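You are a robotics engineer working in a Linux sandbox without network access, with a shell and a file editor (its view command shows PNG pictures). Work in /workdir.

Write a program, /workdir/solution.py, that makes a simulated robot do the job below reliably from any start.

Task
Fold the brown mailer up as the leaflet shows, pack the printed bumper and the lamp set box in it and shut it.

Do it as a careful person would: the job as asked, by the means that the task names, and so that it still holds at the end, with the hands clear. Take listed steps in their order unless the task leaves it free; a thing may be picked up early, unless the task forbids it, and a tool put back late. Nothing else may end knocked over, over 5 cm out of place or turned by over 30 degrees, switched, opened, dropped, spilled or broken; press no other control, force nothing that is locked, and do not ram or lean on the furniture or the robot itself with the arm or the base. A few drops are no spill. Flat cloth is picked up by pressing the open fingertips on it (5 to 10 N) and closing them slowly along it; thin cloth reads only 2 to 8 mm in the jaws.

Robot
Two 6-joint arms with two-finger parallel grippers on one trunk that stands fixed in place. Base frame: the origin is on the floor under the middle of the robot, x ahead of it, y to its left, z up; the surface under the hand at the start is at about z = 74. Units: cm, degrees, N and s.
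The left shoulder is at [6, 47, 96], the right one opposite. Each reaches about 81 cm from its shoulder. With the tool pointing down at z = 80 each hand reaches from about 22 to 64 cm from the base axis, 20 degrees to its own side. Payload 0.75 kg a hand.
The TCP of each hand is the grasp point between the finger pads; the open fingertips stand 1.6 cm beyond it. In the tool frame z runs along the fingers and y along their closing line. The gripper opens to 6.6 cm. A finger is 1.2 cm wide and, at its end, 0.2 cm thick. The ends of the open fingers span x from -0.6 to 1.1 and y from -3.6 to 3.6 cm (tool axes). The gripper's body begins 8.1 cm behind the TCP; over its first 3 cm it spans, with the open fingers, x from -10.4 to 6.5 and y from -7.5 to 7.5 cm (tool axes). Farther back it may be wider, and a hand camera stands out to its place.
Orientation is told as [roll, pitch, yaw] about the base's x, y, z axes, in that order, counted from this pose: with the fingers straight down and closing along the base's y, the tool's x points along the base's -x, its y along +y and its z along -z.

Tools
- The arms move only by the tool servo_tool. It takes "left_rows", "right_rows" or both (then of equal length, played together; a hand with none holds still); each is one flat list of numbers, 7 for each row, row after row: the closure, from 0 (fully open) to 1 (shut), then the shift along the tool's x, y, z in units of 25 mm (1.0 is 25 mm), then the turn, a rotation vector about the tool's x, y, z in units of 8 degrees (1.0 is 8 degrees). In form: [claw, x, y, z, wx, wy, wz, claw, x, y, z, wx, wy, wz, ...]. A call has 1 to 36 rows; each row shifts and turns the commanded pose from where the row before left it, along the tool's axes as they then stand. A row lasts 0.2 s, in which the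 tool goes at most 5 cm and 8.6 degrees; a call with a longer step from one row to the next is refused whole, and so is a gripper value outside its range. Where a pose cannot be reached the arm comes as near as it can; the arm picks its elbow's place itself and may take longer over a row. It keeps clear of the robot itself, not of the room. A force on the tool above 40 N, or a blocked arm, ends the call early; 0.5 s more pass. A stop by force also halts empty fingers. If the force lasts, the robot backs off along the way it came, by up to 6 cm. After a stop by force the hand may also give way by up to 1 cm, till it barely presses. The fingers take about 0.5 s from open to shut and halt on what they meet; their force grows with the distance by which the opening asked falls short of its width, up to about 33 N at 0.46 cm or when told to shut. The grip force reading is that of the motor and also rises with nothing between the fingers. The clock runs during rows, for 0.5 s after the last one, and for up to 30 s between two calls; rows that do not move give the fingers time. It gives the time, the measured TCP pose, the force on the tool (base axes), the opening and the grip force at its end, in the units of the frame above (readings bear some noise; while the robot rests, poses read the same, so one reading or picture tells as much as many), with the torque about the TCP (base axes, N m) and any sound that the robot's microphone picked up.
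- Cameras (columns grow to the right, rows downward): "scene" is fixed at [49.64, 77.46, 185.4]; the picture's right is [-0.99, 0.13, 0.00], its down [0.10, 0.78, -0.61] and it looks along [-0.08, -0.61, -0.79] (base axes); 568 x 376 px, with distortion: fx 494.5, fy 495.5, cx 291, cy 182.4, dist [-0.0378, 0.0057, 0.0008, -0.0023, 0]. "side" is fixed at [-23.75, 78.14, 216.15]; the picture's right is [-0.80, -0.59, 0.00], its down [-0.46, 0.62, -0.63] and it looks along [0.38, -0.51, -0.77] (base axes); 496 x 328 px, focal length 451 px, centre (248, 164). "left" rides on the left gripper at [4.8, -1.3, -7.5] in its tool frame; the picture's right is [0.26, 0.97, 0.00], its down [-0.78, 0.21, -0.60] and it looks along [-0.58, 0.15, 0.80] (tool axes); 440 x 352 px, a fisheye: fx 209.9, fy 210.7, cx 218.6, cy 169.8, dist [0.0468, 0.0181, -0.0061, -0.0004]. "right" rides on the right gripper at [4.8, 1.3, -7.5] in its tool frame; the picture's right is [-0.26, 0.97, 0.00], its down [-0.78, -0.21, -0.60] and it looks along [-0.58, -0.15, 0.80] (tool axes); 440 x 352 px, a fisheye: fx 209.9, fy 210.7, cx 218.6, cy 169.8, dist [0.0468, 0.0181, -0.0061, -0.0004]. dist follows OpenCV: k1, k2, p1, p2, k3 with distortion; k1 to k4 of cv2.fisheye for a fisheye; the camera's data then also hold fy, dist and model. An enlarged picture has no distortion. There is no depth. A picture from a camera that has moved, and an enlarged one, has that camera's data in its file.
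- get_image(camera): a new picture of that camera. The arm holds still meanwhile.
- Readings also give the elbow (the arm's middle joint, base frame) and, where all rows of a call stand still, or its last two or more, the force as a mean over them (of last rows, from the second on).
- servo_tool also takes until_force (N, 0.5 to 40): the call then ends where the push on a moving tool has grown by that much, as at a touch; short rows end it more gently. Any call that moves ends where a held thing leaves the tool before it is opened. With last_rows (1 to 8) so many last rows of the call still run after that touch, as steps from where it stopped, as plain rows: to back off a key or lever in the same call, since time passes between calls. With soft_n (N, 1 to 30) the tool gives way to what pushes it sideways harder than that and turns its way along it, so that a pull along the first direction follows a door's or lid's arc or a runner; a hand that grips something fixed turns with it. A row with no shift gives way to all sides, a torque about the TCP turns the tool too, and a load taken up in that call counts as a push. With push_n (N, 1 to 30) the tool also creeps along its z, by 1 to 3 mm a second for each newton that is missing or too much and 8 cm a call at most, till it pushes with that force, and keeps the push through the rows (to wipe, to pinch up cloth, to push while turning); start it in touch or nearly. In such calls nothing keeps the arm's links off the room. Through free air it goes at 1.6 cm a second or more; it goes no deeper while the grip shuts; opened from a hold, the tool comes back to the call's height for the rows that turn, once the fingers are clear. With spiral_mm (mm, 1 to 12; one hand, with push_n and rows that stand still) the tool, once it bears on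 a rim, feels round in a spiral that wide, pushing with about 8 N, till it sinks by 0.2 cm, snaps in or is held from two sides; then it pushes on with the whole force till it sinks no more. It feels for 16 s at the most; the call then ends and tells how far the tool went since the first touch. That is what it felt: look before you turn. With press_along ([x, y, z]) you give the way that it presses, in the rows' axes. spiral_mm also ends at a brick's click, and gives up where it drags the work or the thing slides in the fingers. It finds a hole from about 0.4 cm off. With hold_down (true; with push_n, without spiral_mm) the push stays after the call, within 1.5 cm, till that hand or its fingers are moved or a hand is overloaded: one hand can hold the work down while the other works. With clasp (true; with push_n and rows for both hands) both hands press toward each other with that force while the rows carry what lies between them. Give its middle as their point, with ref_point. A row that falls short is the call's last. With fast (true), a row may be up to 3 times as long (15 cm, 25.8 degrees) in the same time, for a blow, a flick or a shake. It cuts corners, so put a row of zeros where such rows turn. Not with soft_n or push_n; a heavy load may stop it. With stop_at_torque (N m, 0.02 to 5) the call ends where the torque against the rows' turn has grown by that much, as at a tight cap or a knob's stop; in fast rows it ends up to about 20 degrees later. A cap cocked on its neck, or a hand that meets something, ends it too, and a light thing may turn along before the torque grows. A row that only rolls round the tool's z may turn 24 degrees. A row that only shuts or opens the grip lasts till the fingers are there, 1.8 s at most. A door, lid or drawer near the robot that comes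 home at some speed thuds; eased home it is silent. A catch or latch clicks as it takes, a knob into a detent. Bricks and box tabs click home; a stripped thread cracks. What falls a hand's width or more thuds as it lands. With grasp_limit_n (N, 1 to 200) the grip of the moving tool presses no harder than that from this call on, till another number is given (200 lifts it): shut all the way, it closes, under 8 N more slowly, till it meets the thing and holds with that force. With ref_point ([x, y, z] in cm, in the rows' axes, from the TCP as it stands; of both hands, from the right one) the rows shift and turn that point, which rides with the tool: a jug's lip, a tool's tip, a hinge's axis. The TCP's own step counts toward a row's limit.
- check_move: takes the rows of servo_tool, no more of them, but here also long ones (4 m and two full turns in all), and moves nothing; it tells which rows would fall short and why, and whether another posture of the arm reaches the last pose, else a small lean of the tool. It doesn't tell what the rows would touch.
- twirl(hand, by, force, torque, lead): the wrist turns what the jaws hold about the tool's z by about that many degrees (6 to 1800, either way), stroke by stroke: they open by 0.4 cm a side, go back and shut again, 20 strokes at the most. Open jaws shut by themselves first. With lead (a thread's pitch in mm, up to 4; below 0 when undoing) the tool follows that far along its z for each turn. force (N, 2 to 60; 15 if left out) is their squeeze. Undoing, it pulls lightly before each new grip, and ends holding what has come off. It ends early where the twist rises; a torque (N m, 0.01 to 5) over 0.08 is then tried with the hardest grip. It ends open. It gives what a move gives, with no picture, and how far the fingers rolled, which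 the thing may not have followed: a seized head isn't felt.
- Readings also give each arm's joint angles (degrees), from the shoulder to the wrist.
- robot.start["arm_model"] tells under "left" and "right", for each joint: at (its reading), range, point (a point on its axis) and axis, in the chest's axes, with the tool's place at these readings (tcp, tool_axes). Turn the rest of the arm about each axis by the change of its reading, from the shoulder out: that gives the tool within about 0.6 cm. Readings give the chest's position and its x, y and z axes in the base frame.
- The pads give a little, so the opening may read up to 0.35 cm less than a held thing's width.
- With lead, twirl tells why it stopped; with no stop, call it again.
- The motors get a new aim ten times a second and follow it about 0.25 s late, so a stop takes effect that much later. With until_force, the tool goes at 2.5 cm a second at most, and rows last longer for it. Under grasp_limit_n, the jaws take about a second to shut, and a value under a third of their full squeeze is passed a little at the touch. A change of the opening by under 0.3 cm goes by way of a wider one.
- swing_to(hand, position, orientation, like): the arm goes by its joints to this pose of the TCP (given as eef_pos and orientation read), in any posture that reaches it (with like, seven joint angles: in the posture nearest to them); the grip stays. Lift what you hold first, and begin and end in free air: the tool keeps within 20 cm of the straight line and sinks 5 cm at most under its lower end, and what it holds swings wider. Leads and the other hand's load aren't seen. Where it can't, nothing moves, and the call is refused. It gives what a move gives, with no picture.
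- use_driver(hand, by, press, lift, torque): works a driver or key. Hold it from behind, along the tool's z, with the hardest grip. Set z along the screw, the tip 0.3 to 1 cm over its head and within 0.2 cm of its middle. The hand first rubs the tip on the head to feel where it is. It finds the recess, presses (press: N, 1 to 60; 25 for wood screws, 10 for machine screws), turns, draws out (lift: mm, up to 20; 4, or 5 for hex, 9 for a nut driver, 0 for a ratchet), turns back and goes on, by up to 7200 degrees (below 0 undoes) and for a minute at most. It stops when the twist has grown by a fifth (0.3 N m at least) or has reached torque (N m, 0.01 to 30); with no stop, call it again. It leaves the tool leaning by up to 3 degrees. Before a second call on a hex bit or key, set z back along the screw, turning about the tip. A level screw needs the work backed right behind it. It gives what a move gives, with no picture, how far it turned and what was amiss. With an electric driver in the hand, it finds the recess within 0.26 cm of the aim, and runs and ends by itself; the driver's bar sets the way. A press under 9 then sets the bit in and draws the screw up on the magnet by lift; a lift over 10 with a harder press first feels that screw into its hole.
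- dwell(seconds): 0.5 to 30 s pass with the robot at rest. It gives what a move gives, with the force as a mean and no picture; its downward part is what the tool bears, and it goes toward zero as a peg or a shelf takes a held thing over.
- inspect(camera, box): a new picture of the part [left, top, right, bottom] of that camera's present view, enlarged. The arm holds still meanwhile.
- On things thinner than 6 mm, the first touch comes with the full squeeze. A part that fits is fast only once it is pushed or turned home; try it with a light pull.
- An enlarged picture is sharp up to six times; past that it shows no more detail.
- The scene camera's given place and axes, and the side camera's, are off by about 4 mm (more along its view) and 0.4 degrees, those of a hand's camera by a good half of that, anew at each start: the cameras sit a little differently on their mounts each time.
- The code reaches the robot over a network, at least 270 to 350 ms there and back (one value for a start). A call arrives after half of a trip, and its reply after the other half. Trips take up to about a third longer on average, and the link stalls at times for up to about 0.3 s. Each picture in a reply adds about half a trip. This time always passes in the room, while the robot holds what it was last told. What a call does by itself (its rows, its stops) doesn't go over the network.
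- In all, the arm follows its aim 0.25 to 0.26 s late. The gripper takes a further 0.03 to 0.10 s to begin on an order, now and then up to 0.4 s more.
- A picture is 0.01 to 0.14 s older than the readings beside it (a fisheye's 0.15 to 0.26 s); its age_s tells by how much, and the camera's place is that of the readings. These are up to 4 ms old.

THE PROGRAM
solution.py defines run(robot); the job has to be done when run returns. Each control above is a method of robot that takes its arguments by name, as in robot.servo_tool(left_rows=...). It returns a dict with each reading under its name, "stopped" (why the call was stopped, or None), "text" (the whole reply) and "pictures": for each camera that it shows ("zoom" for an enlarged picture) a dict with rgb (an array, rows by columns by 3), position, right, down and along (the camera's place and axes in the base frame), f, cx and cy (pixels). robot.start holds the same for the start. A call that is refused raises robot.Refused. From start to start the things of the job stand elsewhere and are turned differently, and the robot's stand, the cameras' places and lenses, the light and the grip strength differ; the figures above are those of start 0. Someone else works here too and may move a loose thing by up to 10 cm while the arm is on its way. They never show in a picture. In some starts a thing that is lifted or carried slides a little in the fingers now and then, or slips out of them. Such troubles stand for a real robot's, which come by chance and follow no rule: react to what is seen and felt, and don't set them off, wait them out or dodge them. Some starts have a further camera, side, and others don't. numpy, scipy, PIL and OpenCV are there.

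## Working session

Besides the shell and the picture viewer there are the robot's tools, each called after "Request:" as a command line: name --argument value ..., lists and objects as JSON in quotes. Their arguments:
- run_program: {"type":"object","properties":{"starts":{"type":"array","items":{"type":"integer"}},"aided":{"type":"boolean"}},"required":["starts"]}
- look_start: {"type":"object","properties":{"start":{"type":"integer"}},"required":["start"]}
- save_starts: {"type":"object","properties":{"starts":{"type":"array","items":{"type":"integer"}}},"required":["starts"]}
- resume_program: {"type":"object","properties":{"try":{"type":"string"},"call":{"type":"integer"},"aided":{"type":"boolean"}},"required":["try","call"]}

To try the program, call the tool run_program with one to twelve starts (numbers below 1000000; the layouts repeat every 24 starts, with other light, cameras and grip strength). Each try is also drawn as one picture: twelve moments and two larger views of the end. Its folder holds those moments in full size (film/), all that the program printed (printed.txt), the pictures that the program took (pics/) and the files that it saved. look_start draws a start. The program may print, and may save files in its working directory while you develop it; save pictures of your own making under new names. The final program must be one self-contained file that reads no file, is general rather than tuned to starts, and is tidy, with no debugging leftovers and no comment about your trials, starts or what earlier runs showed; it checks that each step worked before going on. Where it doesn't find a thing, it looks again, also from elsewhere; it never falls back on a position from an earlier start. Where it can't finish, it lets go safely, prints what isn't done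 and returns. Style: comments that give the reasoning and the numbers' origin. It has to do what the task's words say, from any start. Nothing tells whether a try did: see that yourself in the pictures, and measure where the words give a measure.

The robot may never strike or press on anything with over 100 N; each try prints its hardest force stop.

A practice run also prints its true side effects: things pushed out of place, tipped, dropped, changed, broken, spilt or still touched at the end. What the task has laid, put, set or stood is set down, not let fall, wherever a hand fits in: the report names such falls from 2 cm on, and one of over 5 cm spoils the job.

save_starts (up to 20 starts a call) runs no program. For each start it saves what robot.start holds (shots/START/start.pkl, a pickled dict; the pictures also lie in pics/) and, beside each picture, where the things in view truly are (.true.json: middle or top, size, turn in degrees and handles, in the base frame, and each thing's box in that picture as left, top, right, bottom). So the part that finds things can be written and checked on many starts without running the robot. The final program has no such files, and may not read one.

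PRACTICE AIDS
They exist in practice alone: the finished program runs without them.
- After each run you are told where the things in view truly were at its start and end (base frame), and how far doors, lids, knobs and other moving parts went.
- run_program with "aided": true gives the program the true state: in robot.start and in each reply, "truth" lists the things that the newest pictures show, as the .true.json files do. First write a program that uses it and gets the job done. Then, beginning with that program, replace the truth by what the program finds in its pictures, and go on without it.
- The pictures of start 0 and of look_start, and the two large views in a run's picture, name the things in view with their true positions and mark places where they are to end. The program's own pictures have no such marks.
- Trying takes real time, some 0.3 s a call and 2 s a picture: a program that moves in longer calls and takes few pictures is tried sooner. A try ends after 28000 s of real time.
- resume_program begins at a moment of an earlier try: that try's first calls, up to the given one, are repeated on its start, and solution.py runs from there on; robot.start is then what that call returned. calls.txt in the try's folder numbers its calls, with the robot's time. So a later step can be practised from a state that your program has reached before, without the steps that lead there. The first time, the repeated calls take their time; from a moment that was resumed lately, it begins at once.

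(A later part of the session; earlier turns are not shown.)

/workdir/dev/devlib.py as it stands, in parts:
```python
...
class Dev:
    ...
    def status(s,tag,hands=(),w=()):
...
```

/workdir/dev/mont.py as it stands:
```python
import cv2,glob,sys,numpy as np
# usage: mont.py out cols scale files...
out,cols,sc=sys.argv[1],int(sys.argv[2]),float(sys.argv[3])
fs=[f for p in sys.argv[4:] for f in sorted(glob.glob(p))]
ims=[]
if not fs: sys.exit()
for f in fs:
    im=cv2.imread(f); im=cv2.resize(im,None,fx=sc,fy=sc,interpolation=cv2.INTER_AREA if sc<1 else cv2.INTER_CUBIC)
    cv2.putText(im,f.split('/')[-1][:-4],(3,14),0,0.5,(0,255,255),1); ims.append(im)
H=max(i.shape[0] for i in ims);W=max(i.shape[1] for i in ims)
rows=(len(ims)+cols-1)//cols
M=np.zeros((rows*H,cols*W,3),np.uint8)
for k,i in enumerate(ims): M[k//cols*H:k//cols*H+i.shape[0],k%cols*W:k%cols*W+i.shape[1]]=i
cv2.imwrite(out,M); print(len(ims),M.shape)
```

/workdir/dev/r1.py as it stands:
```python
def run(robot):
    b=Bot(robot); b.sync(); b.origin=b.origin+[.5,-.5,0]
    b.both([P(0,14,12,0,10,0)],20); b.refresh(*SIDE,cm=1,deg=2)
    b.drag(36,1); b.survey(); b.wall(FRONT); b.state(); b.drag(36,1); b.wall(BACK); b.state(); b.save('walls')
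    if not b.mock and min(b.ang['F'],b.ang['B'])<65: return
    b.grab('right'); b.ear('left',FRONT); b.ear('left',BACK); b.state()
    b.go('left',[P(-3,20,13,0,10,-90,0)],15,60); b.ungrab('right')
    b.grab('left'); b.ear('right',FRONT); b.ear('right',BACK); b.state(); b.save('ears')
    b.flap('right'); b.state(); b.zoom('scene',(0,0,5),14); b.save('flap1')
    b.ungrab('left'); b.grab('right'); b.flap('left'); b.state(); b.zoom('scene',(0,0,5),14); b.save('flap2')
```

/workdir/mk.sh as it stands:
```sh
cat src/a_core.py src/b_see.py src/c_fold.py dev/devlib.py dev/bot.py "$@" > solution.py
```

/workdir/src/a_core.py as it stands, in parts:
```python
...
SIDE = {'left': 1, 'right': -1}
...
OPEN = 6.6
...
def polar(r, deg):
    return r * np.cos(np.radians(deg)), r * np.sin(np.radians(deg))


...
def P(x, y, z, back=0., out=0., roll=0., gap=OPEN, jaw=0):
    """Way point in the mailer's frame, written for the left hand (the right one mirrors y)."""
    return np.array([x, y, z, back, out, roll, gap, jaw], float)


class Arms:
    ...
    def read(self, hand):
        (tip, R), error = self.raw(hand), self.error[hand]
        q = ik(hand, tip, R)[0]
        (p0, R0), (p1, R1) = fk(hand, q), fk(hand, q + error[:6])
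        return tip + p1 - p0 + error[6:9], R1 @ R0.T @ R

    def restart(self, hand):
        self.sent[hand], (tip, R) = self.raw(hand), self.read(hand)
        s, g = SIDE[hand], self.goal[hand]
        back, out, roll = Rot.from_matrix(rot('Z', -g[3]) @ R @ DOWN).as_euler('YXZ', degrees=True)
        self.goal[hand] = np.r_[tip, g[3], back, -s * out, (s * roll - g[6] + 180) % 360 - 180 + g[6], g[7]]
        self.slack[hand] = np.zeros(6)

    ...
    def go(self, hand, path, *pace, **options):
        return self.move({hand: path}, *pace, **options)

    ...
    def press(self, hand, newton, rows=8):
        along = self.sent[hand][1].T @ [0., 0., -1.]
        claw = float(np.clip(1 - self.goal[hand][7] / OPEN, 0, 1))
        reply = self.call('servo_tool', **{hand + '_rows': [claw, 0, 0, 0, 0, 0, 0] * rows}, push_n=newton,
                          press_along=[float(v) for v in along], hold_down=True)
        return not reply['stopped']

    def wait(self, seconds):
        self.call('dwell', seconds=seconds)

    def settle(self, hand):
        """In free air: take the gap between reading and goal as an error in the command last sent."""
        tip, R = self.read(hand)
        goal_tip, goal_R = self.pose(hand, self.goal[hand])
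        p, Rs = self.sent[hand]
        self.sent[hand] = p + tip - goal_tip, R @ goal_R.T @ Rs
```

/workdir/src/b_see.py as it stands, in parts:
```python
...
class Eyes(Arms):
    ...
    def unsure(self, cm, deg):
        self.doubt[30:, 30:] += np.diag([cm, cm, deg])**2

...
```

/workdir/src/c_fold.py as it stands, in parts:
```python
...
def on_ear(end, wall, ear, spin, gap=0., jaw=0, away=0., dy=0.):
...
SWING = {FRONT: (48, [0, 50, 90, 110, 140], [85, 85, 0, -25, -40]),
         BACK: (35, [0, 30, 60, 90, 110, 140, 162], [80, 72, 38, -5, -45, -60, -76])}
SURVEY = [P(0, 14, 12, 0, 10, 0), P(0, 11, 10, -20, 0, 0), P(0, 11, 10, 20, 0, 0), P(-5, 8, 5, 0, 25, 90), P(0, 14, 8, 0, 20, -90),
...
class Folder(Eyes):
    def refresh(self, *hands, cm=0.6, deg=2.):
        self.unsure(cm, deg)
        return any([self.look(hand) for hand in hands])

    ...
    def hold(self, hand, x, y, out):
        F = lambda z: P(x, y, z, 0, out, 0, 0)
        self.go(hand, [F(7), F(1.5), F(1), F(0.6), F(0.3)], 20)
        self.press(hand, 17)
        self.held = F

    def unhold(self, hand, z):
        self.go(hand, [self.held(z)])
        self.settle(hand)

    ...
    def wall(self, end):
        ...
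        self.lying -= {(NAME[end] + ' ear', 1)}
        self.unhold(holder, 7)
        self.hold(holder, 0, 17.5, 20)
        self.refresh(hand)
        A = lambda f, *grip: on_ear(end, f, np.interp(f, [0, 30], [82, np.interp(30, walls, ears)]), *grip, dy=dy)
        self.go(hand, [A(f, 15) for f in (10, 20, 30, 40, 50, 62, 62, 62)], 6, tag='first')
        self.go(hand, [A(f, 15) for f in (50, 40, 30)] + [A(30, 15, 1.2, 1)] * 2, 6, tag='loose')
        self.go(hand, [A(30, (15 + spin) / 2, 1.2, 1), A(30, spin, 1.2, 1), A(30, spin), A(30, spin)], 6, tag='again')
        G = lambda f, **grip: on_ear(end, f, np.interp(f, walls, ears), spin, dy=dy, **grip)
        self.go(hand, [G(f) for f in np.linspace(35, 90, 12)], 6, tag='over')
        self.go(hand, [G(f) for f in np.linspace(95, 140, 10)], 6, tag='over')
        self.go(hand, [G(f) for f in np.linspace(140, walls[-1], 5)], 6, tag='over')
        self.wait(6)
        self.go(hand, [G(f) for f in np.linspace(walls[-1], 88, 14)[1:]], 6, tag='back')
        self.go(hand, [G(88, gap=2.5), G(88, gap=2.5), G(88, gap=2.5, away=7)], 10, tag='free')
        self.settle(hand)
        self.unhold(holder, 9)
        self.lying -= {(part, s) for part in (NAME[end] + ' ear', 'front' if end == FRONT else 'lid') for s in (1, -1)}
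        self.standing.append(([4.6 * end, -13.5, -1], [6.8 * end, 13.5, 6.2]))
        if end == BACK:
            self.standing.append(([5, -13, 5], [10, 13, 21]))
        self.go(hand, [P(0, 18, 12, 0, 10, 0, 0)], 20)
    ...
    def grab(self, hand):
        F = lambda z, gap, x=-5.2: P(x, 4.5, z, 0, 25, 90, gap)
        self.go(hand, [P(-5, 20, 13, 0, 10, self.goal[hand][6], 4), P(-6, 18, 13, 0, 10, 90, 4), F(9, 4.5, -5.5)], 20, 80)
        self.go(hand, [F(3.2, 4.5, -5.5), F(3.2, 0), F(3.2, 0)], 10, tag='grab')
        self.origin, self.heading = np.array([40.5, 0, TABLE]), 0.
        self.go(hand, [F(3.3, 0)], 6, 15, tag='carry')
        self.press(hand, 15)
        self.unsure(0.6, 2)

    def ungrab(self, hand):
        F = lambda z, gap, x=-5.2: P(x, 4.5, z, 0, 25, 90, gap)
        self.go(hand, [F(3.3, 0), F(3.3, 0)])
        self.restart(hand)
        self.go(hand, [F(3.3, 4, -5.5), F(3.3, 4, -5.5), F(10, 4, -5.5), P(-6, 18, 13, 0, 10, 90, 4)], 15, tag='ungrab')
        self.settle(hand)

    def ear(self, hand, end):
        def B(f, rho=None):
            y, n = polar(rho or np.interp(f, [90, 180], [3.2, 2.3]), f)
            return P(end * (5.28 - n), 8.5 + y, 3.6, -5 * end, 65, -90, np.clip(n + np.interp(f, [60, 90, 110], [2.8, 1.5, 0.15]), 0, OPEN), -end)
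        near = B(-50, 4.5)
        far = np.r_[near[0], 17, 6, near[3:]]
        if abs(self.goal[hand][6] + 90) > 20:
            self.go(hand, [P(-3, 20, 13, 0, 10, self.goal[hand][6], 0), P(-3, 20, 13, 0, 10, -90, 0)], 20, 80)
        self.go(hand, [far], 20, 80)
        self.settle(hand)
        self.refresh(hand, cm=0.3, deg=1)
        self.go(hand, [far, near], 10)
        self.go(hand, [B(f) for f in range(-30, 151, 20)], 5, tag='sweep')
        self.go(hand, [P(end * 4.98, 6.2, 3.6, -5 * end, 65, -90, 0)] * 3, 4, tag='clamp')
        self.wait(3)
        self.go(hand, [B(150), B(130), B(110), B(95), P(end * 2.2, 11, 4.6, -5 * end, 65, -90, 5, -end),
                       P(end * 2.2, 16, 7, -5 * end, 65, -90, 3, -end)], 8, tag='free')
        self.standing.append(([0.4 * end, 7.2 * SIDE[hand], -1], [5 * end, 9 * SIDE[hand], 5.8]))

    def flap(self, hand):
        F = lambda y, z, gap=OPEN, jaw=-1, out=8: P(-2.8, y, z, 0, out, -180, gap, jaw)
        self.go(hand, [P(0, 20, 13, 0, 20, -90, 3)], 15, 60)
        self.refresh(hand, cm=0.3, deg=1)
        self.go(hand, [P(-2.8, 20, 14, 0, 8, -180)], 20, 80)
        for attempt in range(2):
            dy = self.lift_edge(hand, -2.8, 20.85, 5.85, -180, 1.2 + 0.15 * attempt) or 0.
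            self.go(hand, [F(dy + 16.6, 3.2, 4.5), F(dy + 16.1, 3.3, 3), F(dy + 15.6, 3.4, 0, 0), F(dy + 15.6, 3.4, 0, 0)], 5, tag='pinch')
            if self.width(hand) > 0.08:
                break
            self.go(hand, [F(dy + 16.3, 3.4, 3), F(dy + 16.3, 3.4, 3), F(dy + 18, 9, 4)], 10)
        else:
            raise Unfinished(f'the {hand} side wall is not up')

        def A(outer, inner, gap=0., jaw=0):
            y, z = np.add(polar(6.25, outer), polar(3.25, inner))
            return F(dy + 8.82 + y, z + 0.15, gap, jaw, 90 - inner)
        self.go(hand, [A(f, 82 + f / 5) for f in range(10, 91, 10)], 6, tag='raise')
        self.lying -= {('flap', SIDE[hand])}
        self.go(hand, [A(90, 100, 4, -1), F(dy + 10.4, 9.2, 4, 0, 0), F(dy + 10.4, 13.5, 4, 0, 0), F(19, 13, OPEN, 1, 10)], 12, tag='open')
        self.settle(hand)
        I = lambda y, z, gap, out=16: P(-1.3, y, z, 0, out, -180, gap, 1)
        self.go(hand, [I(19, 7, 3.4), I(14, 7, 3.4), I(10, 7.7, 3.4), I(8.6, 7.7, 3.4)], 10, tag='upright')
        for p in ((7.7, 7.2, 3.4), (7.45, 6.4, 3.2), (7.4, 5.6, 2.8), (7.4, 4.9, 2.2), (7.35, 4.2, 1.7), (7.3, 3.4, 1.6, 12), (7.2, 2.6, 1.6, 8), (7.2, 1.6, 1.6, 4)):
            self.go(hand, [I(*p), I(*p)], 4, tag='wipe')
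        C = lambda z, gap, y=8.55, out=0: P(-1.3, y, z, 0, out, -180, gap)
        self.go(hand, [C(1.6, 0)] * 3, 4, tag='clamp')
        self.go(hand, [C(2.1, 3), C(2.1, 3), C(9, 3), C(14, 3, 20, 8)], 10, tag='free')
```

View /tmp/a.png

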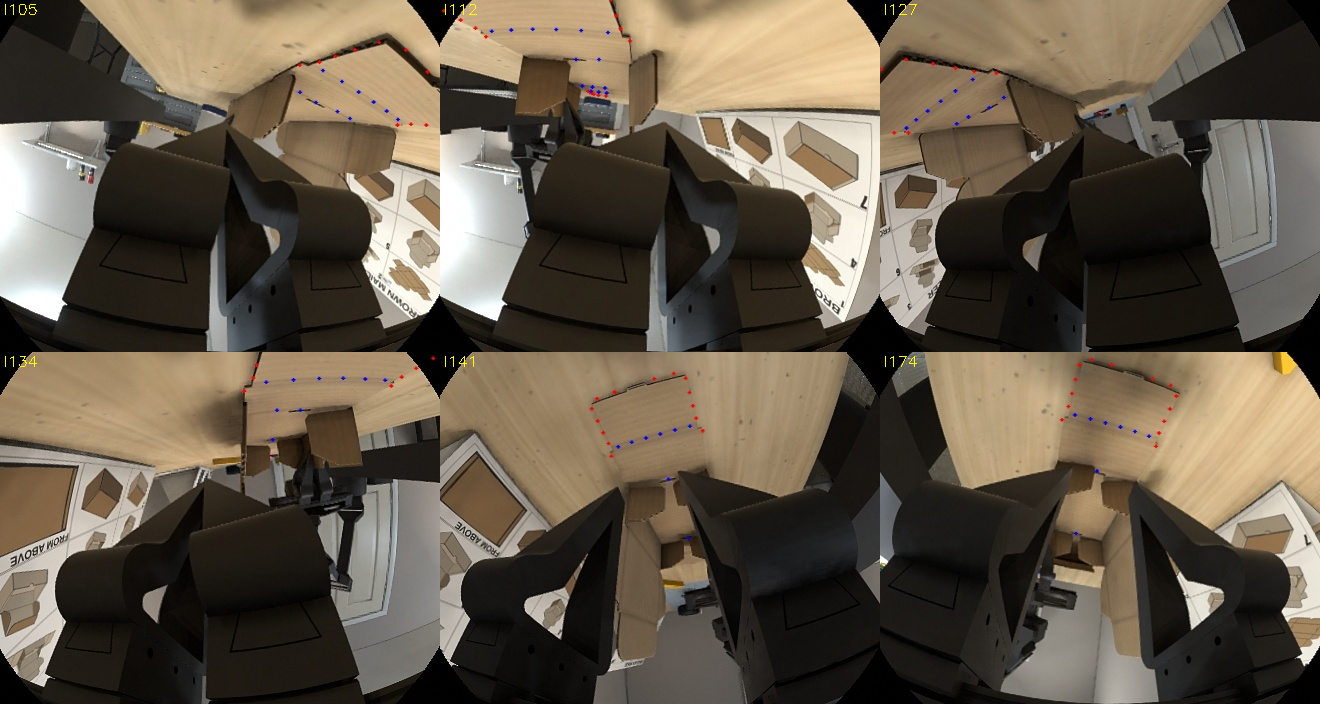

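```bash
cd /workdir
python3 - <<'E'
s=open('src/c_fold.py').read()
s=s.replace("[0, 30, 60, 90, 110, 140, 162], [80, 72, 38, -5, -45, -60, -76])","[0, 30, 60, 90, 110, 140, 162], [80, 72, 38, -5, -45, -58, -72])")
s=s.replace("        G = lambda f, **grip: on_ear(end, f, np.interp(f, walls, ears), spin, dy=dy, **grip)\n",
"        G = lambda f, **grip: on_ear(end, f, np.interp(f, walls, ears), spin, dy=dy, **grip) - P(0, 0, np.interp(f, [135, 162], [0, 1.5]), gap=0)\n")
s=s.replace("        self.go(hand, [G(f) for f in np.linspace(140, walls[-1], 5)], 6, tag='over')\n        self.wait(6)\n",
"        for f in np.linspace(140, walls[-1], 4)[1:]: self.go(hand, [G(f)], 6, tag='over')\n        self.wait(6); self.status('held',[hand])\n")
s=s.replace("        self.held = F\n","        self.held = F, (self.origin, self.heading)\n")
s=s.replace("        self.go(hand, [self.held(z)])\n","        self.go(hand, [self.held[0](z)], frame=self.held[1])\n")
s=s.replace("        self.go(hand, [F(3.2, 4.5, -5.5), F(3.2, 0), F(3.2, 0)], 10, tag='grab')\n",
"        self.go(hand, [F(3.2, 4.5, -5.5), *[F(3.2, gap) for gap in np.linspace(4, 0, 11)], F(3.2, 0)], 10, tag='grab')\n")
s=s.replace("        self.press(hand, 15)\n        self.unsure(0.6, 2)\n","        self.press(hand, 15)\n        self.held = F, (self.origin, self.heading)\n        self.unsure(0.6, 2)\n")
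a=s.index("        F = lambda z, gap, x=-5.2",s.index("def ungrab")); b=s.index("        self.settle(hand)",a)
s=s[:a]+'''        F, frame = self.held
        self.go(hand, [F(3.3, 0), F(3.3, 0)], frame=frame)
        self.restart(hand)
        self.go(hand, [F(3.3, 1), F(3.3, 2), F(3.3, 4, -5.5)], frame=frame)
        self.go(hand, [F(10, 4, -5.5), P(-6, 18, 13, 0, 10, 90, 4)], 15, tag='ungrab')
'''+s[b:]
s=s.replace('''            self.go(hand, [P(-3, 20, 13, 0, 10, self.goal[hand][6], 0), P(-3, 20, 13, 0, 10, -90, 0)], 20, 80)
        self.go(hand, [far], 20, 80)
        self.settle(hand)
        self.refresh(hand, cm=0.3, deg=1)
        self.go(hand, [far, near], 10)
''','''            self.go(hand, [P(-3, 20, 13, 0, 10, self.goal[hand][6], 0), P(-3, 20, 13, 0, 10, -90, 0)], 20, 80)
        self.inspect_side(hand)
        self.go(hand, [far], 20, 80)
        self.settle(hand)
        self.go(hand, [near], 10)
''')
s=s.replace('''    def ear(self''','''    def inspect_side(self, hand):
        self.go(hand, [P(-1, 15, 11, 0, 15, -90, OPEN)], 20, 80)
        self.settle(hand)
        self.refresh(hand, cm=0.4, deg=1.5)

    def ear(self''')
s=s.replace('''        self.go(hand, [P(0, 20, 13, 0, 20, -90, 3)], 15, 60)
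        self.refresh(hand, cm=0.3, deg=1)
''','''        self.go(hand, [P(-3, 20, 13, 0, 10, self.goal[hand][6]), P(-3, 20, 13, 0, 10, -90)], 20, 80)
        self.inspect_side(hand)
''')
a=s.index("        def A(outer, inner")
s=s[:a]+'''        def A(outer, lean, up, gap=0., dy=0.):
            y, z = np.add(polar(5.81, outer), polar(up, lean))
            return F(dy + 8.82 + y, z + 0.15, gap, 0, 90 - lean)
        self.go(hand, [A(f, 82 + f / 8, 3.25 + f / 120, dy=dy + 0.45 - f / 150) for f in range(10, 61, 10)], 6, tag='raise')
        self.lying -= {('flap', SIDE[hand])}
        self.go(hand, [A(60, 88, 3.7, 1.2)] * 2, tag='loosen')
        self.go(hand, [A(62, 85, 2, 1.2), A(62, 82, -0.45, 1.2), A(62, 82, -0.45, 1.2)], 5, tag='slide')
        self.go(hand, [A(62, 82, -0.45)] * 2, tag='deep')
        for outer, lean in ((52, 90), (44, 98), (36, 106)):
            self.go(hand, [A(outer, lean, -0.4)] * 2, 5, tag='crease')
        self.wait(2)
        self.go(hand, [A(36, 100, -0.4, 3)] * 2, tag='let go')
        self.go(hand, [A(36, 90, 2, 4), A(36, 90, 9, 4), F(19, 12.5, 3.4, 1, 10)], 12, tag='open')
        self.settle(hand)
        self.roll(hand)

    def roll(self, hand):
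        I = lambda y, z, gap, out=14: P(-1.6, y, z, 0, out, -180, gap, 1)
        O = lambda z, gap, out: P(-1.6, 8.9, z, 0, out, -180, gap, -1)
        self.go(hand, [I(19, 6, 3.4), I(14, 6.2, 3.4), I(10.5, 6.8, 3.4), I(8.6, 7.0, 3.2)], 10, tag='upright')
        for p in ((7.6, 6.8, 2.8), (7.2, 6.0, 2.4), (7.15, 5.2, 2.2), (7.1, 4.4, 2.0, 10)):
            self.go(hand, [I(*p), I(*p)], 4, tag='wipe')
        for p in ((3.2, 2.3, 5), (2.2, 2.8, 0), (1.3, 3.1, -3)):
            self.go(hand, [O(*p), O(*p)], 4, tag='down')
        for gap in (2.5, 2.0, 1.6, 1.25, 0.9):
            self.go(hand, [O(1.3, gap, -4)] * 3, 4, tag='foot')
        C = lambda z, gap, y=8.5, out=0: P(-1.6, y, z, 0, out, -180, gap)
        self.go(hand, [C(1.4, 3)] * 2, tag='loose')
        self.go(hand, [C(9, 3), C(14, 3, 20, 8)], 10, tag='free')
'''
open('src/c_fold.py','w').write(s)
E
sh mk.sh dev/r1.py && CX=38 CY=1 python3 dev/mock.py
```

```text
133 down   HH 2.1 cam/rail@0/3
176 down   HH 2.1 rail/cam@0/3
```

Request:
run_program --starts '[31,54]' --aided true

```text
start 31: the program ran to its end; ended at 490 s after 231 calls; force stops 4, the hardest at 40 N; side effects: mailer front is still touched; mailer right front ear is still touched; mailer right inner is still touched; picture: runs/060_start31/film.png
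truly, at the start (base frame, cm): brown mailer middle [35.4, 0.2, 74.1], turned -77.0 degrees; printed bumper middle [50.4, 33.4, 74.8], turned 136.0 degrees; brown mailer inside top [35.8, 0.2, 74.3], turned -77.0 degrees; lamp set box middle [35.5, -34.4, 74.9], turned -30.0 degrees; brown mailer right front ear middle [30.1, -12.1, 74.1], turned to -0.0 degrees (shut 90.0, open 0.0); brown mailer right outer wall middle [38.1, -11.3, 74.1], turned to -0.0 degrees (shut 90.0, open 0.0); brown mailer right wall top middle [38.8, -14.4, 74.1], turned to -0.0 degrees (shut 90.0, open 0.0); brown mailer right inner wall middle [39.5, -17.5, 74.1], turned to -0.0 degrees (shut 90.0, open 0.0); brown mailer front wall middle [27.6, -1.6, 74.1], turned to 0.0 degrees (shut 90.0, open 0.0); brown mailer right back ear middle [45.6, -8.5, 74.1], turned to 0.0 degrees (shut 90.0, open 0.0); brown mailer left front ear middle [25.3, 8.8, 74.1], turned to -0.0 degrees (shut 90.0, open 0.0); brown mailer left outer wall middle [32.8, 11.6, 74.1], turned to -0.0 degrees (shut 90.0, open 0.0); brown mailer left wall top middle [32.1, 14.8, 74.1], turned to -0.0 degrees (shut 90.0, open 0.0); brown mailer left inner wall middle [31.4, 17.8, 74.1], turned to -0.0 degrees (shut 90.0, open 0.0); brown mailer back wall middle [43.3, 2.0, 74.1], turned to -0.0 degrees (shut 90.0, open 0.0); brown mailer left back ear middle [40.7, 12.4, 74.1], turned to 0.0 degrees (shut 90.0, open 0.0)
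truly, at the end (base frame, cm): brown mailer middle [41.4, 2.8, 74.3], turned -90.0 degrees; printed bumper middle [50.4, 33.4, 74.8], turned 136.0 degrees; brown mailer inside top [41.8, 2.8, 74.5], turned -90.0 degrees; lamp set box middle [35.5, -34.4, 74.9], turned -30.0 degrees; brown mailer right front ear middle [38.4, -6.0, 77.0], turned to 82.1 degrees (shut 90.0, open 0.0); brown mailer front wall middle [36.1, 2.7, 77.2], turned to 87.9 degrees (shut 90.0, open 0.0); brown mailer right outer wall middle [41.4, -8.4, 75.9], turned to 38.0 degrees (shut 90.0, open 0.0); brown mailer right inner wall middle [41.4, -9.7, 80.6], turned to 73.8 degrees (shut 90.0, open 0.0); brown mailer right wall top middle [41.4, -10.9, 77.9], turned to 9.5 degrees (shut 90.0, open 0.0); brown mailer right back ear middle [45.3, -5.8, 77.5], turned to 88.7 degrees (shut 90.0, open 0.0); brown mailer left inner wall middle [41.4, 13.1, 81.4], turned to 80.8 degrees (shut 90.0, open 0.0); brown mailer left wall top middle [41.4, 15.3, 79.5], turned to 10.5 degrees (shut 90.0, open 0.0); brown mailer back wall middle [47.5, 2.8, 77.1], turned to 70.9 degrees (shut 90.0, open 0.0); brown mailer left lid wing middle [50.1, 12.4, 84.8], turned to 0.0 degrees (shut 90.0, open 0.0); brown mailer left outer wall middle [41.4, 13.4, 76.8], turned to 51.7 degrees (shut 90.0, open 0.0); brown mailer left front ear middle [38.4, 11.3, 77.3], turned to 89.0 degrees (shut 90.0, open 0.0)
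truly, parts that move: brown mailer right front ear turns from 90 (shut) to 0 (open) degrees: -0 at the start, -5.9 to 172 on the way, 82.1 at the end; brown mailer right outer wall turns from 90 (shut) to 0 (open) degrees: -0 at the start, -8.5 to 90.8 on the way, 38 at the end; brown mailer right wall top turns from 90 (shut) to 0 (open) degrees: -0 at the start, -0.6 to 23.3 on the way, 9.5 at the end; brown mailer right inner wall turns from 90 (shut) to 0 (open) degrees: -0 at the start, -0 to 134.8 on the way, 73.8 at the end; brown mailer front wall turns from 90 (shut) to 0 (open) degrees: 0 at the start, 0 to 138.9 on the way, 87.9 at the end; brown mailer right back ear turns from 90 (shut) to 0 (open) degrees: 0 at the start, -19.4 to 172 on the way, 88.7 at the end; brown mailer left front ear turns from 90 (shut) to 0 (open) degrees: -0 at the start, -38.5 to 172 on the way, 89 at the end; brown mailer left outer wall turns from 90 (shut) to 0 (open) degrees: -0 at the start, -0.1 to 90.6 on the way, 51.7 at the end

start 54: the program ran to its end; ended at 511 s after 246 calls; force stops 10, the hardest at 50 N; side effects: mailer front is still touched; picture: runs/060_start54/film.png
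truly, at the start (base frame, cm): brown mailer middle [37.9, 1.3, 74.1], turned -96.0 degrees; printed bumper middle [34.1, 37.4, 74.8], turned 142.0 degrees; brown mailer inside top [38.3, 1.2, 74.3], turned -96.0 degrees; lamp set box middle [33.4, -26.6, 74.9], turned -78.0 degrees; brown mailer right outer wall middle [36.7, -10.4, 74.1], turned to -0.0 degrees (shut 90.0, open 0.0); brown mailer right wall top middle [36.3, -13.6, 74.1], turned to -0.0 degrees (shut 90.0, open 0.0); brown mailer right front ear middle [28.9, -8.6, 74.1], turned to -0.0 degrees (shut 90.0, open 0.0); brown mailer right inner wall middle [36.0, -16.7, 74.1], turned to -0.0 degrees (shut 90.0, open 0.0); brown mailer left inner wall middle [39.7, 19.3, 74.1], turned to -0.0 degrees (shut 90.0, open 0.0); brown mailer left wall top middle [39.4, 16.2, 74.1], turned to -0.0 degrees (shut 90.0, open 0.0); brown mailer right back ear middle [44.6, -10.2, 74.1], turned to 0.0 degrees (shut 90.0, open 0.0); brown mailer left outer wall middle [39.1, 13.0, 74.1], turned to -0.0 degrees (shut 90.0, open 0.0); brown mailer left front ear middle [31.1, 12.8, 74.1], turned to -0.0 degrees (shut 90.0, open 0.0); brown mailer front wall middle [29.9, 2.1, 74.1], turned to 0.0 degrees (shut 90.0, open 0.0); brown mailer left back ear middle [46.9, 11.2, 74.1], turned to 0.0 degrees (shut 90.0, open 0.0); brown mailer back wall middle [45.9, 0.5, 74.1], turned to -0.0 degrees (shut 90.0, open 0.0)
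truly, at the end (base frame, cm): brown mailer middle [42.7, 1.4, 74.1], turned -93.0 degrees; printed bumper middle [34.1, 37.4, 74.8], turned 142.0 degrees; brown mailer inside top [43.1, 1.4, 74.3], turned -93.0 degrees; lamp set box middle [33.4, -26.6, 74.9], turned -78.0 degrees; brown mailer right front ear middle [39.3, -6.7, 77.0], turned to 94.6 degrees (shut 90.0, open 0.0); brown mailer front wall middle [37.4, 1.7, 77.0], turned to 87.8 degrees (shut 90.0, open 0.0); brown mailer right inner wall middle [42.1, -11.7, 79.5], turned to 22.2 degrees (shut 90.0, open 0.0); brown mailer right outer wall middle [42.1, -10.1, 75.2], turned to 20.6 degrees (shut 90.0, open 0.0); brown mailer right back ear middle [45.4, -6.8, 77.0], turned to 100.0 degrees (shut 90.0, open 0.0); brown mailer right wall top middle [42.0, -12.8, 76.5], turned to 70.3 degrees (shut 90.0, open 0.0); brown mailer left inner wall middle [43.3, 15.7, 80.0], turned to 65.8 degrees (shut 90.0, open 0.0); brown mailer right lid wing middle [48.0, -8.6, 85.0], turned to 0.9 degrees (shut 90.0, open 0.0); brown mailer back wall middle [48.0, 1.2, 77.1], turned to 86.3 degrees (shut 90.0, open 0.0); brown mailer lid middle [48.5, 1.2, 84.9], turned to 0.2 degrees (shut 90.0, open 0.0); brown mailer left wall top middle [43.3, 15.7, 77.1], turned to 2.0 degrees (shut 90.0, open 0.0); brown mailer left lid wing middle [48.9, 11.0, 85.0], turned to 0.2 degrees (shut 90.0, open 0.0)
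truly, parts that move: brown mailer right outer wall turns from 90 (shut) to 0 (open) degrees: -0 at the start, -11.4 to 60.5 on the way, 20.6 at the end; brown mailer right wall top turns from 90 (shut) to 0 (open) degrees: -0 at the start, -0.6 to 120.2 on the way, 70.3 at the end; brown mailer right front ear turns from 90 (shut) to 0 (open) degrees: -0 at the start, -7.4 to 172 on the way, 94.6 at the end; brown mailer right inner wall turns from 90 (shut) to 0 (open) degrees: -0 at the start, -0 to 56 on the way, 22.2 at the end; brown mailer left inner wall turns from 90 (shut) to 0 (open) degrees: -0 at the start, -0 to 113.4 on the way, 65.8 at the end; brown mailer left wall top turns from 90 (shut) to 0 (open) degrees: -0 at the start, -1 to 14.1 on the way, 2 at the end; brown mailer right back ear turns from 90 (shut) to 0 (open) degrees: 0 at the start, -26.2 to 172 on the way, 100 at the end; brown mailer left outer wall turns from 90 (shut) to 0 (open) degrees: -0 at the start, -0.1 to 61.4 on the way, 47.6 at the end
```

```bash
cd /workdir && for d in $(ls -d runs/060*); do echo "## $d"; tail -3 $d/printed.txt; grep -E "STATE|MARK|BAD|STOP|TEXT|held" $d/log.txt | cut -c1-130; done; sed -n '/MARK ears/,/MARK flap1/p' runs/060_start31/log.txt | grep -vE "seek|touch" | sed -E 's/ F-?[0-9]+,-?[0-9]+,-?[0-9]+//; s/!!.*//' | cut -c1-120
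```

```text
## runs/060_start31
   TEXT 1 left joints allow a turn about the tool's z of: [230.0, -110.0]
   TEXT 1 right joints allow a turn about the tool's z of: [150.0, -190.0]
   TEXT 2 taken
59 held |l -4.2,10.1,2.4 e0.0,-0.1,0.1 F-4,3,4 w0.22 |box 0.7,0.3 0 t1
   STATE F82 Lfe6 Rbe1 Rfe-1 Rw1 (array([36.2,  2. , 74.2]), 4.0, 0)
96 held |l 4.8,9.5,2.6 e1.2,0.2,1.4 F6,2,13 w0.31 |box 0.2,0.5 2 t1 Rbe-19 Ro-2
   STATE B86 F82 Lbe-23 Lfe3 Rbe-8 Rfe-1 Rw1 (array([37.4,  2.3, 74.2]), 1.0, 0)
MARK walls 102
   STATE B70 F90 Lbe70 Lfe100 Rbe-8 Rfe-1 Rw1 (array([42. ,  0.5, 74.2]), -4.0, 0)
   STATE B85 F90 Lbe70 Lfe81 Rbe100 Rfe100 Rw1 (array([41.6, -1.2, 74.2]), 2.0, 0)
MARK ears 148
   STOP 176 stopped in row 3 (right hand): the force on the tool passed its limit at 40 N (the readings are from after the stop); 
   TEXT 176 stops so far: 1, the hardest at 40 N
   STOP 177 stopped in row 6 (right hand): the force on the tool passed its limit at 40 N (the readings are from after the stop); 
   TEXT 177 stops so far: 2, the hardest at 40 N
   STOP 178 stopped in row 6 (right hand): the force on the tool passed its limit at 40 N (the readings are from after the stop); 
   TEXT 178 stops so far: 3, the hardest at 40 N
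   STOP 179 stopped in row 9 (right hand): the force on the tool passed its limit at 40 N (the readings are from after the stop); 
   TEXT 179 stops so far: 4, the hardest at 40 N
   STATE B84 F88 Lbe70 Lfe78 Lo1 Rbe89 Rfe89 Ri78 Ro90 Rt10 Rw1 (array([42. , -1.6, 74.4]), 0.0, 1)
   TEXT 186 2.85 times; it has an f, cx and cy of its own
MARK flap1 186
   STATE B71 F88 Lbe161 Lfe89 Li81 Lo52 Lt10 Rbe89 Rfe82 Ri74 Ro38 Rt10 Rw1 (array([41.4,  2.8, 74.3]), 0.0, 1)
   TEXT 231 2.78 times; it has an f, cx and cy of its own
MARK flap2 231
## runs/060_start54
   TEXT 1 left joints allow a turn about the tool's z of: [200.0, -140.0]
   TEXT 1 right joints allow a turn about the tool's z of: [130.0, -220.0]
   TEXT 2 taken
71 held |l -4.1,10.2,2.4 e0.2,-0.0,-0.0 F-6,3,3 w0.18 |box 0.5,0.2 -1 t1
   STATE F83 Lfe5 Rbe1 Rfe-1 Rw1 (array([36.6,  2.4, 74.2]), -1.0, 0)
109 held |l 4.9,9.3,2.7 e1.3,0.2,1.5 F2,6,17 w0.27 |box 0.2,0.2 2 Rbe-26 Ro-2
   STATE B87 F83 Lbe-22 Lfe4 Rbe-12 Rfe-1 Rw1 (array([37.2,  2.2, 74.1]), 0.0, 0)
MARK walls 115
122 look l BAD q0.36 n41 m-0.7,-1.1,-0.1 r-0.1,-0.5,7.2 |box 0.5,0.3 -1.0
130 look l BAD q0.38 n39 m-0.6,-1.2,-0.1 r-0.3,-0.2,7.1 |box 0.6,0.5 0.0
   STATE B87 F90 Lbe100 Lfe100 Rbe-12 Rfe-1 Rw1 (array([41.2,  0.6, 74.2]), -1.0, 0)
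   STATE B87 F88 Lbe100 Lfe100 Rbe100 Rfe100 Rw1 (array([41.9, -0.6, 74.2]), 1.0, 0)
MARK ears 161
   STOP 190 stopped in row 3 (right hand): the force on the tool passed its limit at 40 N (the readings are from after the stop); 
   TEXT 190 stops so far: 1, the hardest at 40 N
   STATE B78 F88 Lbe100 Lfe100 Rbe100 Rfe95 Ri22 Ro8 Rt119 Rw1 (array([42.3, -0.6, 74.2]), 1.0, 0)
   TEXT 200 3.15 times; it has an f, cx and cy of its own
MARK flap1 200
   STOP 236 stopped in row 3 (left hand): the force on the tool passed its limit at 40 N (the readings are from after the stop); t
   TEXT 236 stops so far: 2, the hardest at 40 N
   STOP 237 stopped in row 6 (left hand): the force on the tool passed its limit at 40 N (the readings are from after the stop); t
   TEXT 237 stops so far: 3, the hardest at 40 N
   STOP 238 stopped in row 7 (left hand): the force on the tool passed its limit at 40 N (the readings are from after the stop); t
   TEXT 238 stops so far: 4, the hardest at 40 N
   STOP 239 stopped in row 7 (left hand): the force on the tool passed its limit at 40 N (the readings are from after the stop); t
   TEXT 239 stops so far: 5, the hardest at 40 N
   STOP 240 stopped in row 8 (left hand): the force on the tool passed its limit at 42 N (the readings are from after the stop); t
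   TEXT 240 stops so far: 6, the hardest at 42 N
   STOP 241 stopped in row 8 (left hand): the force on the tool passed its limit at 45 N (the readings are from after the stop); t
   TEXT 241 stops so far: 7, the hardest at 45 N
   STOP 242 stopped in row 8 (left hand): the force on the tool passed its limit at 42 N (the readings are from after the stop); t
   TEXT 242 stops so far: 8, the hardest at 45 N
   STOP 243 stopped in row 9 (left hand): the force on the tool passed its limit at 40 N (the readings are from after the stop); t
   TEXT 243 stops so far: 9, the hardest at 45 N
   STOP 244 stopped in row 4 (left hand): the force on the tool passed its limit at 50 N (the readings are from after the stop); t
   TEXT 244 stops so far: 10, the hardest at 50 N
   STATE B86 F88 Lbe101 Lfe101 Li66 Lo48 Lt2 Rbe100 Rfe95 Ri22 Ro21 Rt70 (array([42.7,  1.4, 74.2]), -3.0, 0)
   TEXT 246 3.09 times; it has an f, cx and cy of its own
MARK flap2 246
MARK ears 148
151 look r ok q0.75 n18 m-0.3,0.1,0.0 r-0.2,-0.1,-0.5 |box 0.7,0.4 -0.4
157 lift |r -2.7,-14.6,5.3 e0.5,-0.5,0.3 w6.60 |box 0.8,0.4 -0 Ri48 Rt11
158 off |r -2.8,-17.5,0.6 e-0.0,0.0,-0.1 w6.60 |box 0.8,0.4 -0 Ri20 Rt-0
159 under |r -2.6,-14.4,3.4 e0.2,-0.3,-0.1 w6.60 |box 0.8,0.4 -0 Ri46 Rt11
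   edge dy -0.26
160 pinch |r -2.6,-15.2,3.4 e0.2,0.1,0.0 w0.20 |box 0.8,0.4 -0 Ri62 Ro7 Rt12
161 raise |r -2.8,-11.7,8.4 e0.0,-0.1,-0.6 w0.20 |box 0.7,0.3 -1 Ri25 Ro61 Rt3
162 loosen |r -2.6,-11.9,8.6 e0.2,-0.0,-0.3 w1.24 |box 0.7,0.3 -1 Ri38 Ro51 Rt5
163 slide |r -2.2,-12.5,4.8 e0.6,-1.0,-0.0 w1.55 |box 0.8,0.3 -0 Lfe79 Ri85 Ro18 Rt16
164 deep |r -2.2,-12.6,4.7 e0.6,-1.1,-0.1 w1.50 |box 0.8,0.3 -0 Ro16
165 crease |r -2.2,-13.5,4.2 e0.6,-1.1,-0.1 w0.71 |box 0.9,0.4 -0 Ri87 Ro8 Rt14
166 crease |r -2.2,-13.8,3.8 e0.6,-0.8,-0.0 w0.35 |box 0.9,0.4 -0 Ri90 Ro4
167 crease |r -2.2,-13.9,3.4 e0.6,-0.3,0.2 w0.18 |box 0.9,0.4 -0 t1 Ri94 Ro0
169 let go |r -2.6,-13.6,3.0 e0.2,-0.1,-0.1 w3.05 |box 0.9,0.3 -0 Ri70 Ro15 Rt6
170 open |r -2.7,-20.4,12.4 e0.1,0.3,0.2 w3.42 |box 0.9,0.3 -0 Ri53 Rt4
171 upright |r -1.5,-10.6,6.4 e0.1,-0.4,-0.2 w3.18 |box 0.9,0.3 -0 Ri96 Ro49 Rt12
172 wipe |r -1.5,-9.4,6.3 e0.1,-0.4,-0.2 w2.72 |box 0.9,0.3 -0 Ri98 Ro56
173 wipe |r -1.4,-8.4,6.4 e0.2,-0.1,0.7 w2.46 |box 0.9,0.3 -0 Rbe115 Ri103 Ro67 Rt14
174 wipe |r -1.4,-7.8,6.5 e0.2,0.5,1.6 w2.16 |box 0.9,0.3 -0 Rbe136 Ro74
175 wipe |r -1.3,-7.6,6.4 e0.3,0.5,2.2 w2.07 |box 0.9,0.3 -0 Ro76
   STOP 176 stopped in row 3 (right hand): the force on the tool passed its limit at 40 N (the readings are from after t
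   TEXT 176 stops so far: 1, the hardest at 40 N
176 down |r -1.3,-7.1,6.5 e0.0,0.0,0.0 w2.46 |box 0.9,0.3 -0 Ri102 Ro79
   STOP 177 stopped in row 6 (right hand): the force on the tool passed its limit at 40 N (the readings are from after t
   TEXT 177 stops so far: 2, the hardest at 40 N
177 down |r -1.2,-6.4,6.3 e0.0,0.0,0.0 w2.88 |box 1.0,0.4 -0 B92 Rbe130 Ro82
   STOP 178 stopped in row 6 (right hand): the force on the tool passed its limit at 40 N (the readings are from after t
   TEXT 178 stops so far: 3, the hardest at 40 N
178 down |r -1.1,-6.1,6.3 e0.0,0.0,0.0 w3.01 |box 1.1,0.4 -0 Lfe77 
   STOP 179 stopped in row 9 (right hand): the force on the tool passed its limit at 40 N (the readings are from after t
   TEXT 179 stops so far: 4, the hardest at 40 N
179 foot |r -1.1,-5.4,5.9 e0.0,0.0,0.0 w2.51 |box 1.1,0.4 -0 B90 Rbe119 Ri107 Ro91 
180 foot |r -1.3,-6.0,4.2 e0.3,1.9,3.0 w1.73 |box 1.0,0.3 -0 B86 Rbe90 Rfe90 Ri134 Rt23 
181 foot |r -1.3,-6.0,4.2 e0.3,2.1,2.9 w1.83 |box 1.0,0.3 -0
182 foot |r -1.3,-6.3,4.0 e0.3,1.9,2.8 w1.05 |box 1.0,0.3 -0 Lfe76
183 foot |r -1.4,-6.4,4.0 e0.2,2.1,2.7 w1.18 |box 0.9,0.2 -0
184 loose |r -1.7,-5.9,4.2 e-0.1,2.6,2.8 w2.63 |box 0.5,-0.1 -1 t1 Lfe73 Ri131
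185 free |r -1.7,-20.0,14.0 e-0.1,0.0,0.0 w2.99 |box 1.0,-0.1 -2 t1 F88 Lfe78 Ri78 Rt10
   STATE B84 F88 Lbe70 Lfe78 Lo1 Rbe89 Rfe89 Ri78 Ro90 Rt10 Rw1 (array([42. , -1.6, 74.4]), 0.0, 1)
   TEXT 186 2.85 times; it has an f, cx and cy of its own
MARK flap1 186
```

```bash
cd /workdir && cat > show.sh <<'E'
# show.sh run from to
sed -n "/$2/,/$3/p" runs/$1/log.txt | grep -vE "seek|touch|TEXT|STOP" | sed -E 's/ F-?[0-9]+,-?[0-9]+,-?[0-9]+//; s/!!.*//' | cut -c1-120
E
sh show.sh 060_start54 "^17[23] pinch" "^18[4] "; sh show.sh 060_start54 "^21[0-9] pinch" "upright";  grep -E "^(9[3-7]|10[6-9]) over" runs/060_start*/log.txt | sed -E 's/!!.*//' | cut -d: -f2; sh show.sh 060_start31 "MARK walls" "STATE"; python3 dev/mont.py /tmp/a.png 3 1 "runs/060_start54/l1[2-6]*.jpg" "runs/060_start31/l1[01][0-9].jpg"
```

```text
93 over |l 4.8,9.9,2.7 e0.5,0.3,0.4 F13,-5,-1 w0.23 |box 0.2,0.5 2 B140 Lbe-64 Rbe-6 
94 over |l 4.8,9.7,2.7 e0.9,0.2,0.9 F12,-4,3 w0.31 |box 0.2,0.5 2 B143 Lbe-70 Rbe-12 
95 over |l 4.8,9.5,2.6 e1.2,0.2,1.4 F8,1,16 w0.31 |box 0.2,0.5 2 B144 Lbe-75 Rbe-16 
106 over |l 5.0,9.8,2.7 e0.7,0.4,0.4 F10,-1,1 w0.22 |box 0.2,0.2 2 Lbe-63 Rbe-9 
107 over |l 4.9,9.6,2.8 e1.0,0.3,1.0 F10,0,4 w0.24 |box 0.2,0.2 2 B145 Lbe-69 Rbe-17 
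108 over |l 4.9,9.3,2.7 e1.3,0.2,1.5 F5,3,17 w0.27 |box 0.2,0.2 2 B147 Lbe-74 Rbe-22 
MARK walls 102
104 grab |r -5.2,-4.5,3.1 e0.0,0.0,-0.1 w0.19 |box 0.4,0.1 0 B82 F90
105 carry |r -5.3,-4.4,3.2 e-0.1,0.1,-0.1 w0.19 |box 0.2,0.2 1 t1
109 look l ok q0.53 n40 m0.1,-0.8,-0.4 r-0.3,-0.1,1.8 |box 1.1,0.0 1.7
112 sweep |l -4.5,6.5,3.3 e0.2,0.3,-0.3 w1.50 |box 1.2,0.1 3 Lfe168
113 clamp |l -4.5,6.5,3.3 e0.5,0.3,-0.3 w0.53 |box 1.1,0.3 4 Lfe172
115 free |l -3.8,16.0,7.2 e-0.1,0.0,0.0 w2.98 |box 1.1,0.3 4 Lfe100
117 look l ok q0.62 n39 m0.2,-0.5,-0.3 r-0.2,-0.2,-0.9 |box 1.2,-0.1 2.9
119  |l 9.0,11.7,3.7 e0.3,0.3,0.1 w0.00 |box 1.3,-0.0 3 Lbe-27
120 sweep |l 6.1,7.8,3.4 e1.4,1.5,-0.3 w1.65 |box 2.0,-0.6 -2 B93 Lbe96 
121 clamp |l 5.6,6.9,3.3 e0.6,0.7,-0.3 w0.01 |box 2.1,-0.7 -3 Lbe123
123 free |l 3.6,16.1,7.2 e-0.1,0.1,0.0 w3.01 |box 2.1,-0.6 -3 B70 Lbe70
   STATE B70 F90 Lbe70 Lfe100 Rbe-8 Rfe-1 Rw1 (array([42. ,  0.5, 74.2]), -4.0, 0)
9 (1056, 1320, 3)
```

View /tmp/a.png

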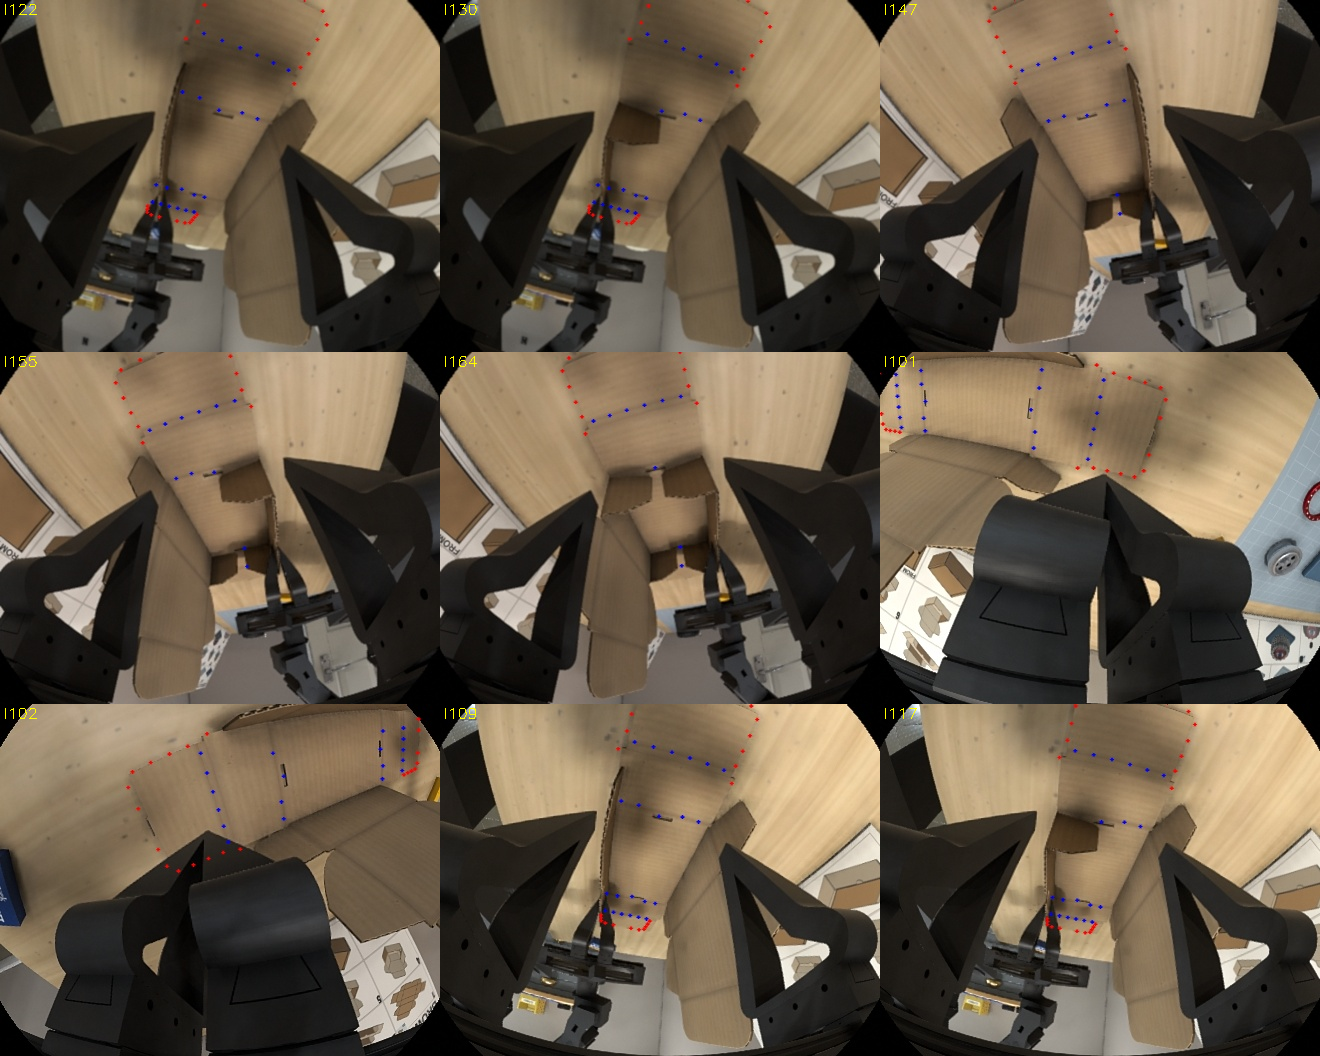

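```bash
cd /workdir && sh show.sh 060_start54 "MARK ears" "upright" | tail -11; sh show.sh 060_start54 "MARK flap1" "upright" | tail -11
```

```text
174 pinch |r -2.5,-15.1,3.4 e0.3,0.2,0.0 w0.15 |box 0.3,-0.0 -1 Ri56 Ro10 Rt14
175 raise |r -2.6,-11.8,8.2 e0.2,-0.3,-0.7 w0.16 |box 0.2,-0.2 -2 t1 Ri23 Ro60 Rt5
176 loosen |r -2.5,-12.1,8.6 e0.3,-0.3,-0.3 w1.21 |box 0.2,-0.2 -2 F87 Ri33 Ro52 Rt7
177 slide |r -2.0,-12.9,4.5 e0.8,-1.5,-0.3 w1.48 |box 0.4,-0.0 -1 Ri44 Ro17 Rt50
178 deep |r -1.7,-13.5,4.3 e1.1,-2.0,-0.5 w0.63 |box 0.5,0.1 -0 Ri3 Ro10 Rt84
179 crease |r -1.8,-13.8,4.1 e1.0,-1.4,-0.2 w0.28 |box 0.5,0.1 -0 Ri10 Ro8 Rt80
180 crease |r -1.8,-13.9,3.8 e1.0,-0.8,-0.0 w0.20 |box 0.5,0.1 -0 F88 Ri22 Ro5 Rt73
181 crease |r -2.0,-13.8,3.3 e0.8,-0.1,0.1 w0.19 |box 0.4,0.1 -1 t1 Ri35 Ro1 Rt70
183 let go |r -2.6,-13.8,2.8 e0.2,-0.2,-0.3 w3.03 |box 0.4,-0.0 -1 Ri25 Ro15 Rt47
184 open |r -2.6,-20.7,12.2 e0.2,0.0,-0.0 w3.34 |box 0.4,-0.0 -1 Ri22 Rt43
185 upright |r -1.6,-10.5,6.5 e0.0,-0.3,-0.1 w3.13 |box 0.4,-0.0 -1 Ri37 Ro42 Rt73
220 pinch |l -2.5,16.2,3.5 e0.3,0.1,0.1 w0.21 |box 0.6,0.6 1 Li67 Lo5
221 raise |l -2.6,12.6,8.6 e0.2,0.2,-0.3 w0.21 |box 0.5,0.7 2 Li26 Lo61 Lt2
222 loosen |l -2.6,11.7,8.6 e0.2,-0.1,-0.2 w1.19 |box 0.5,0.7 2 Li48 Lo53 Lt6
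223 slide |l -2.5,12.7,4.6 e0.3,1.2,-0.3 w1.53 |box 0.6,0.6 1 Li102 Lo14 Lt13
224 deep |l -2.4,13.0,4.4 e0.4,1.5,-0.4 w1.26 |box 0.7,0.6 1 Lo10
225 crease |l -2.3,13.6,4.1 e0.5,1.2,-0.3 w0.75 |box 0.7,0.6 1 Li103 Lo3 Lt12
226 crease |l -2.3,13.9,3.8 e0.5,0.8,0.0 w0.47 |box 0.7,0.6 1 Li108 Lo-0 Lt7
227 crease |l -2.3,14.0,3.8 e0.5,0.4,0.6 w0.29 |box 0.7,0.6 1 Li113 Lt2
229 let go |l -2.8,13.8,3.1 e0.0,0.2,-0.1 w2.99 |box 0.7,0.6 1 Li96 Lo4 Lt5
230 open |l -3.0,20.6,12.3 e-0.2,-0.1,0.1 w3.43 |box 0.8,0.6 1 Li65 Lt2
231 upright |l -1.5,10.4,6.3 e0.1,0.2,-0.3 w3.23 |box 0.8,0.6 1 Li101 Lo36 Lt7
```

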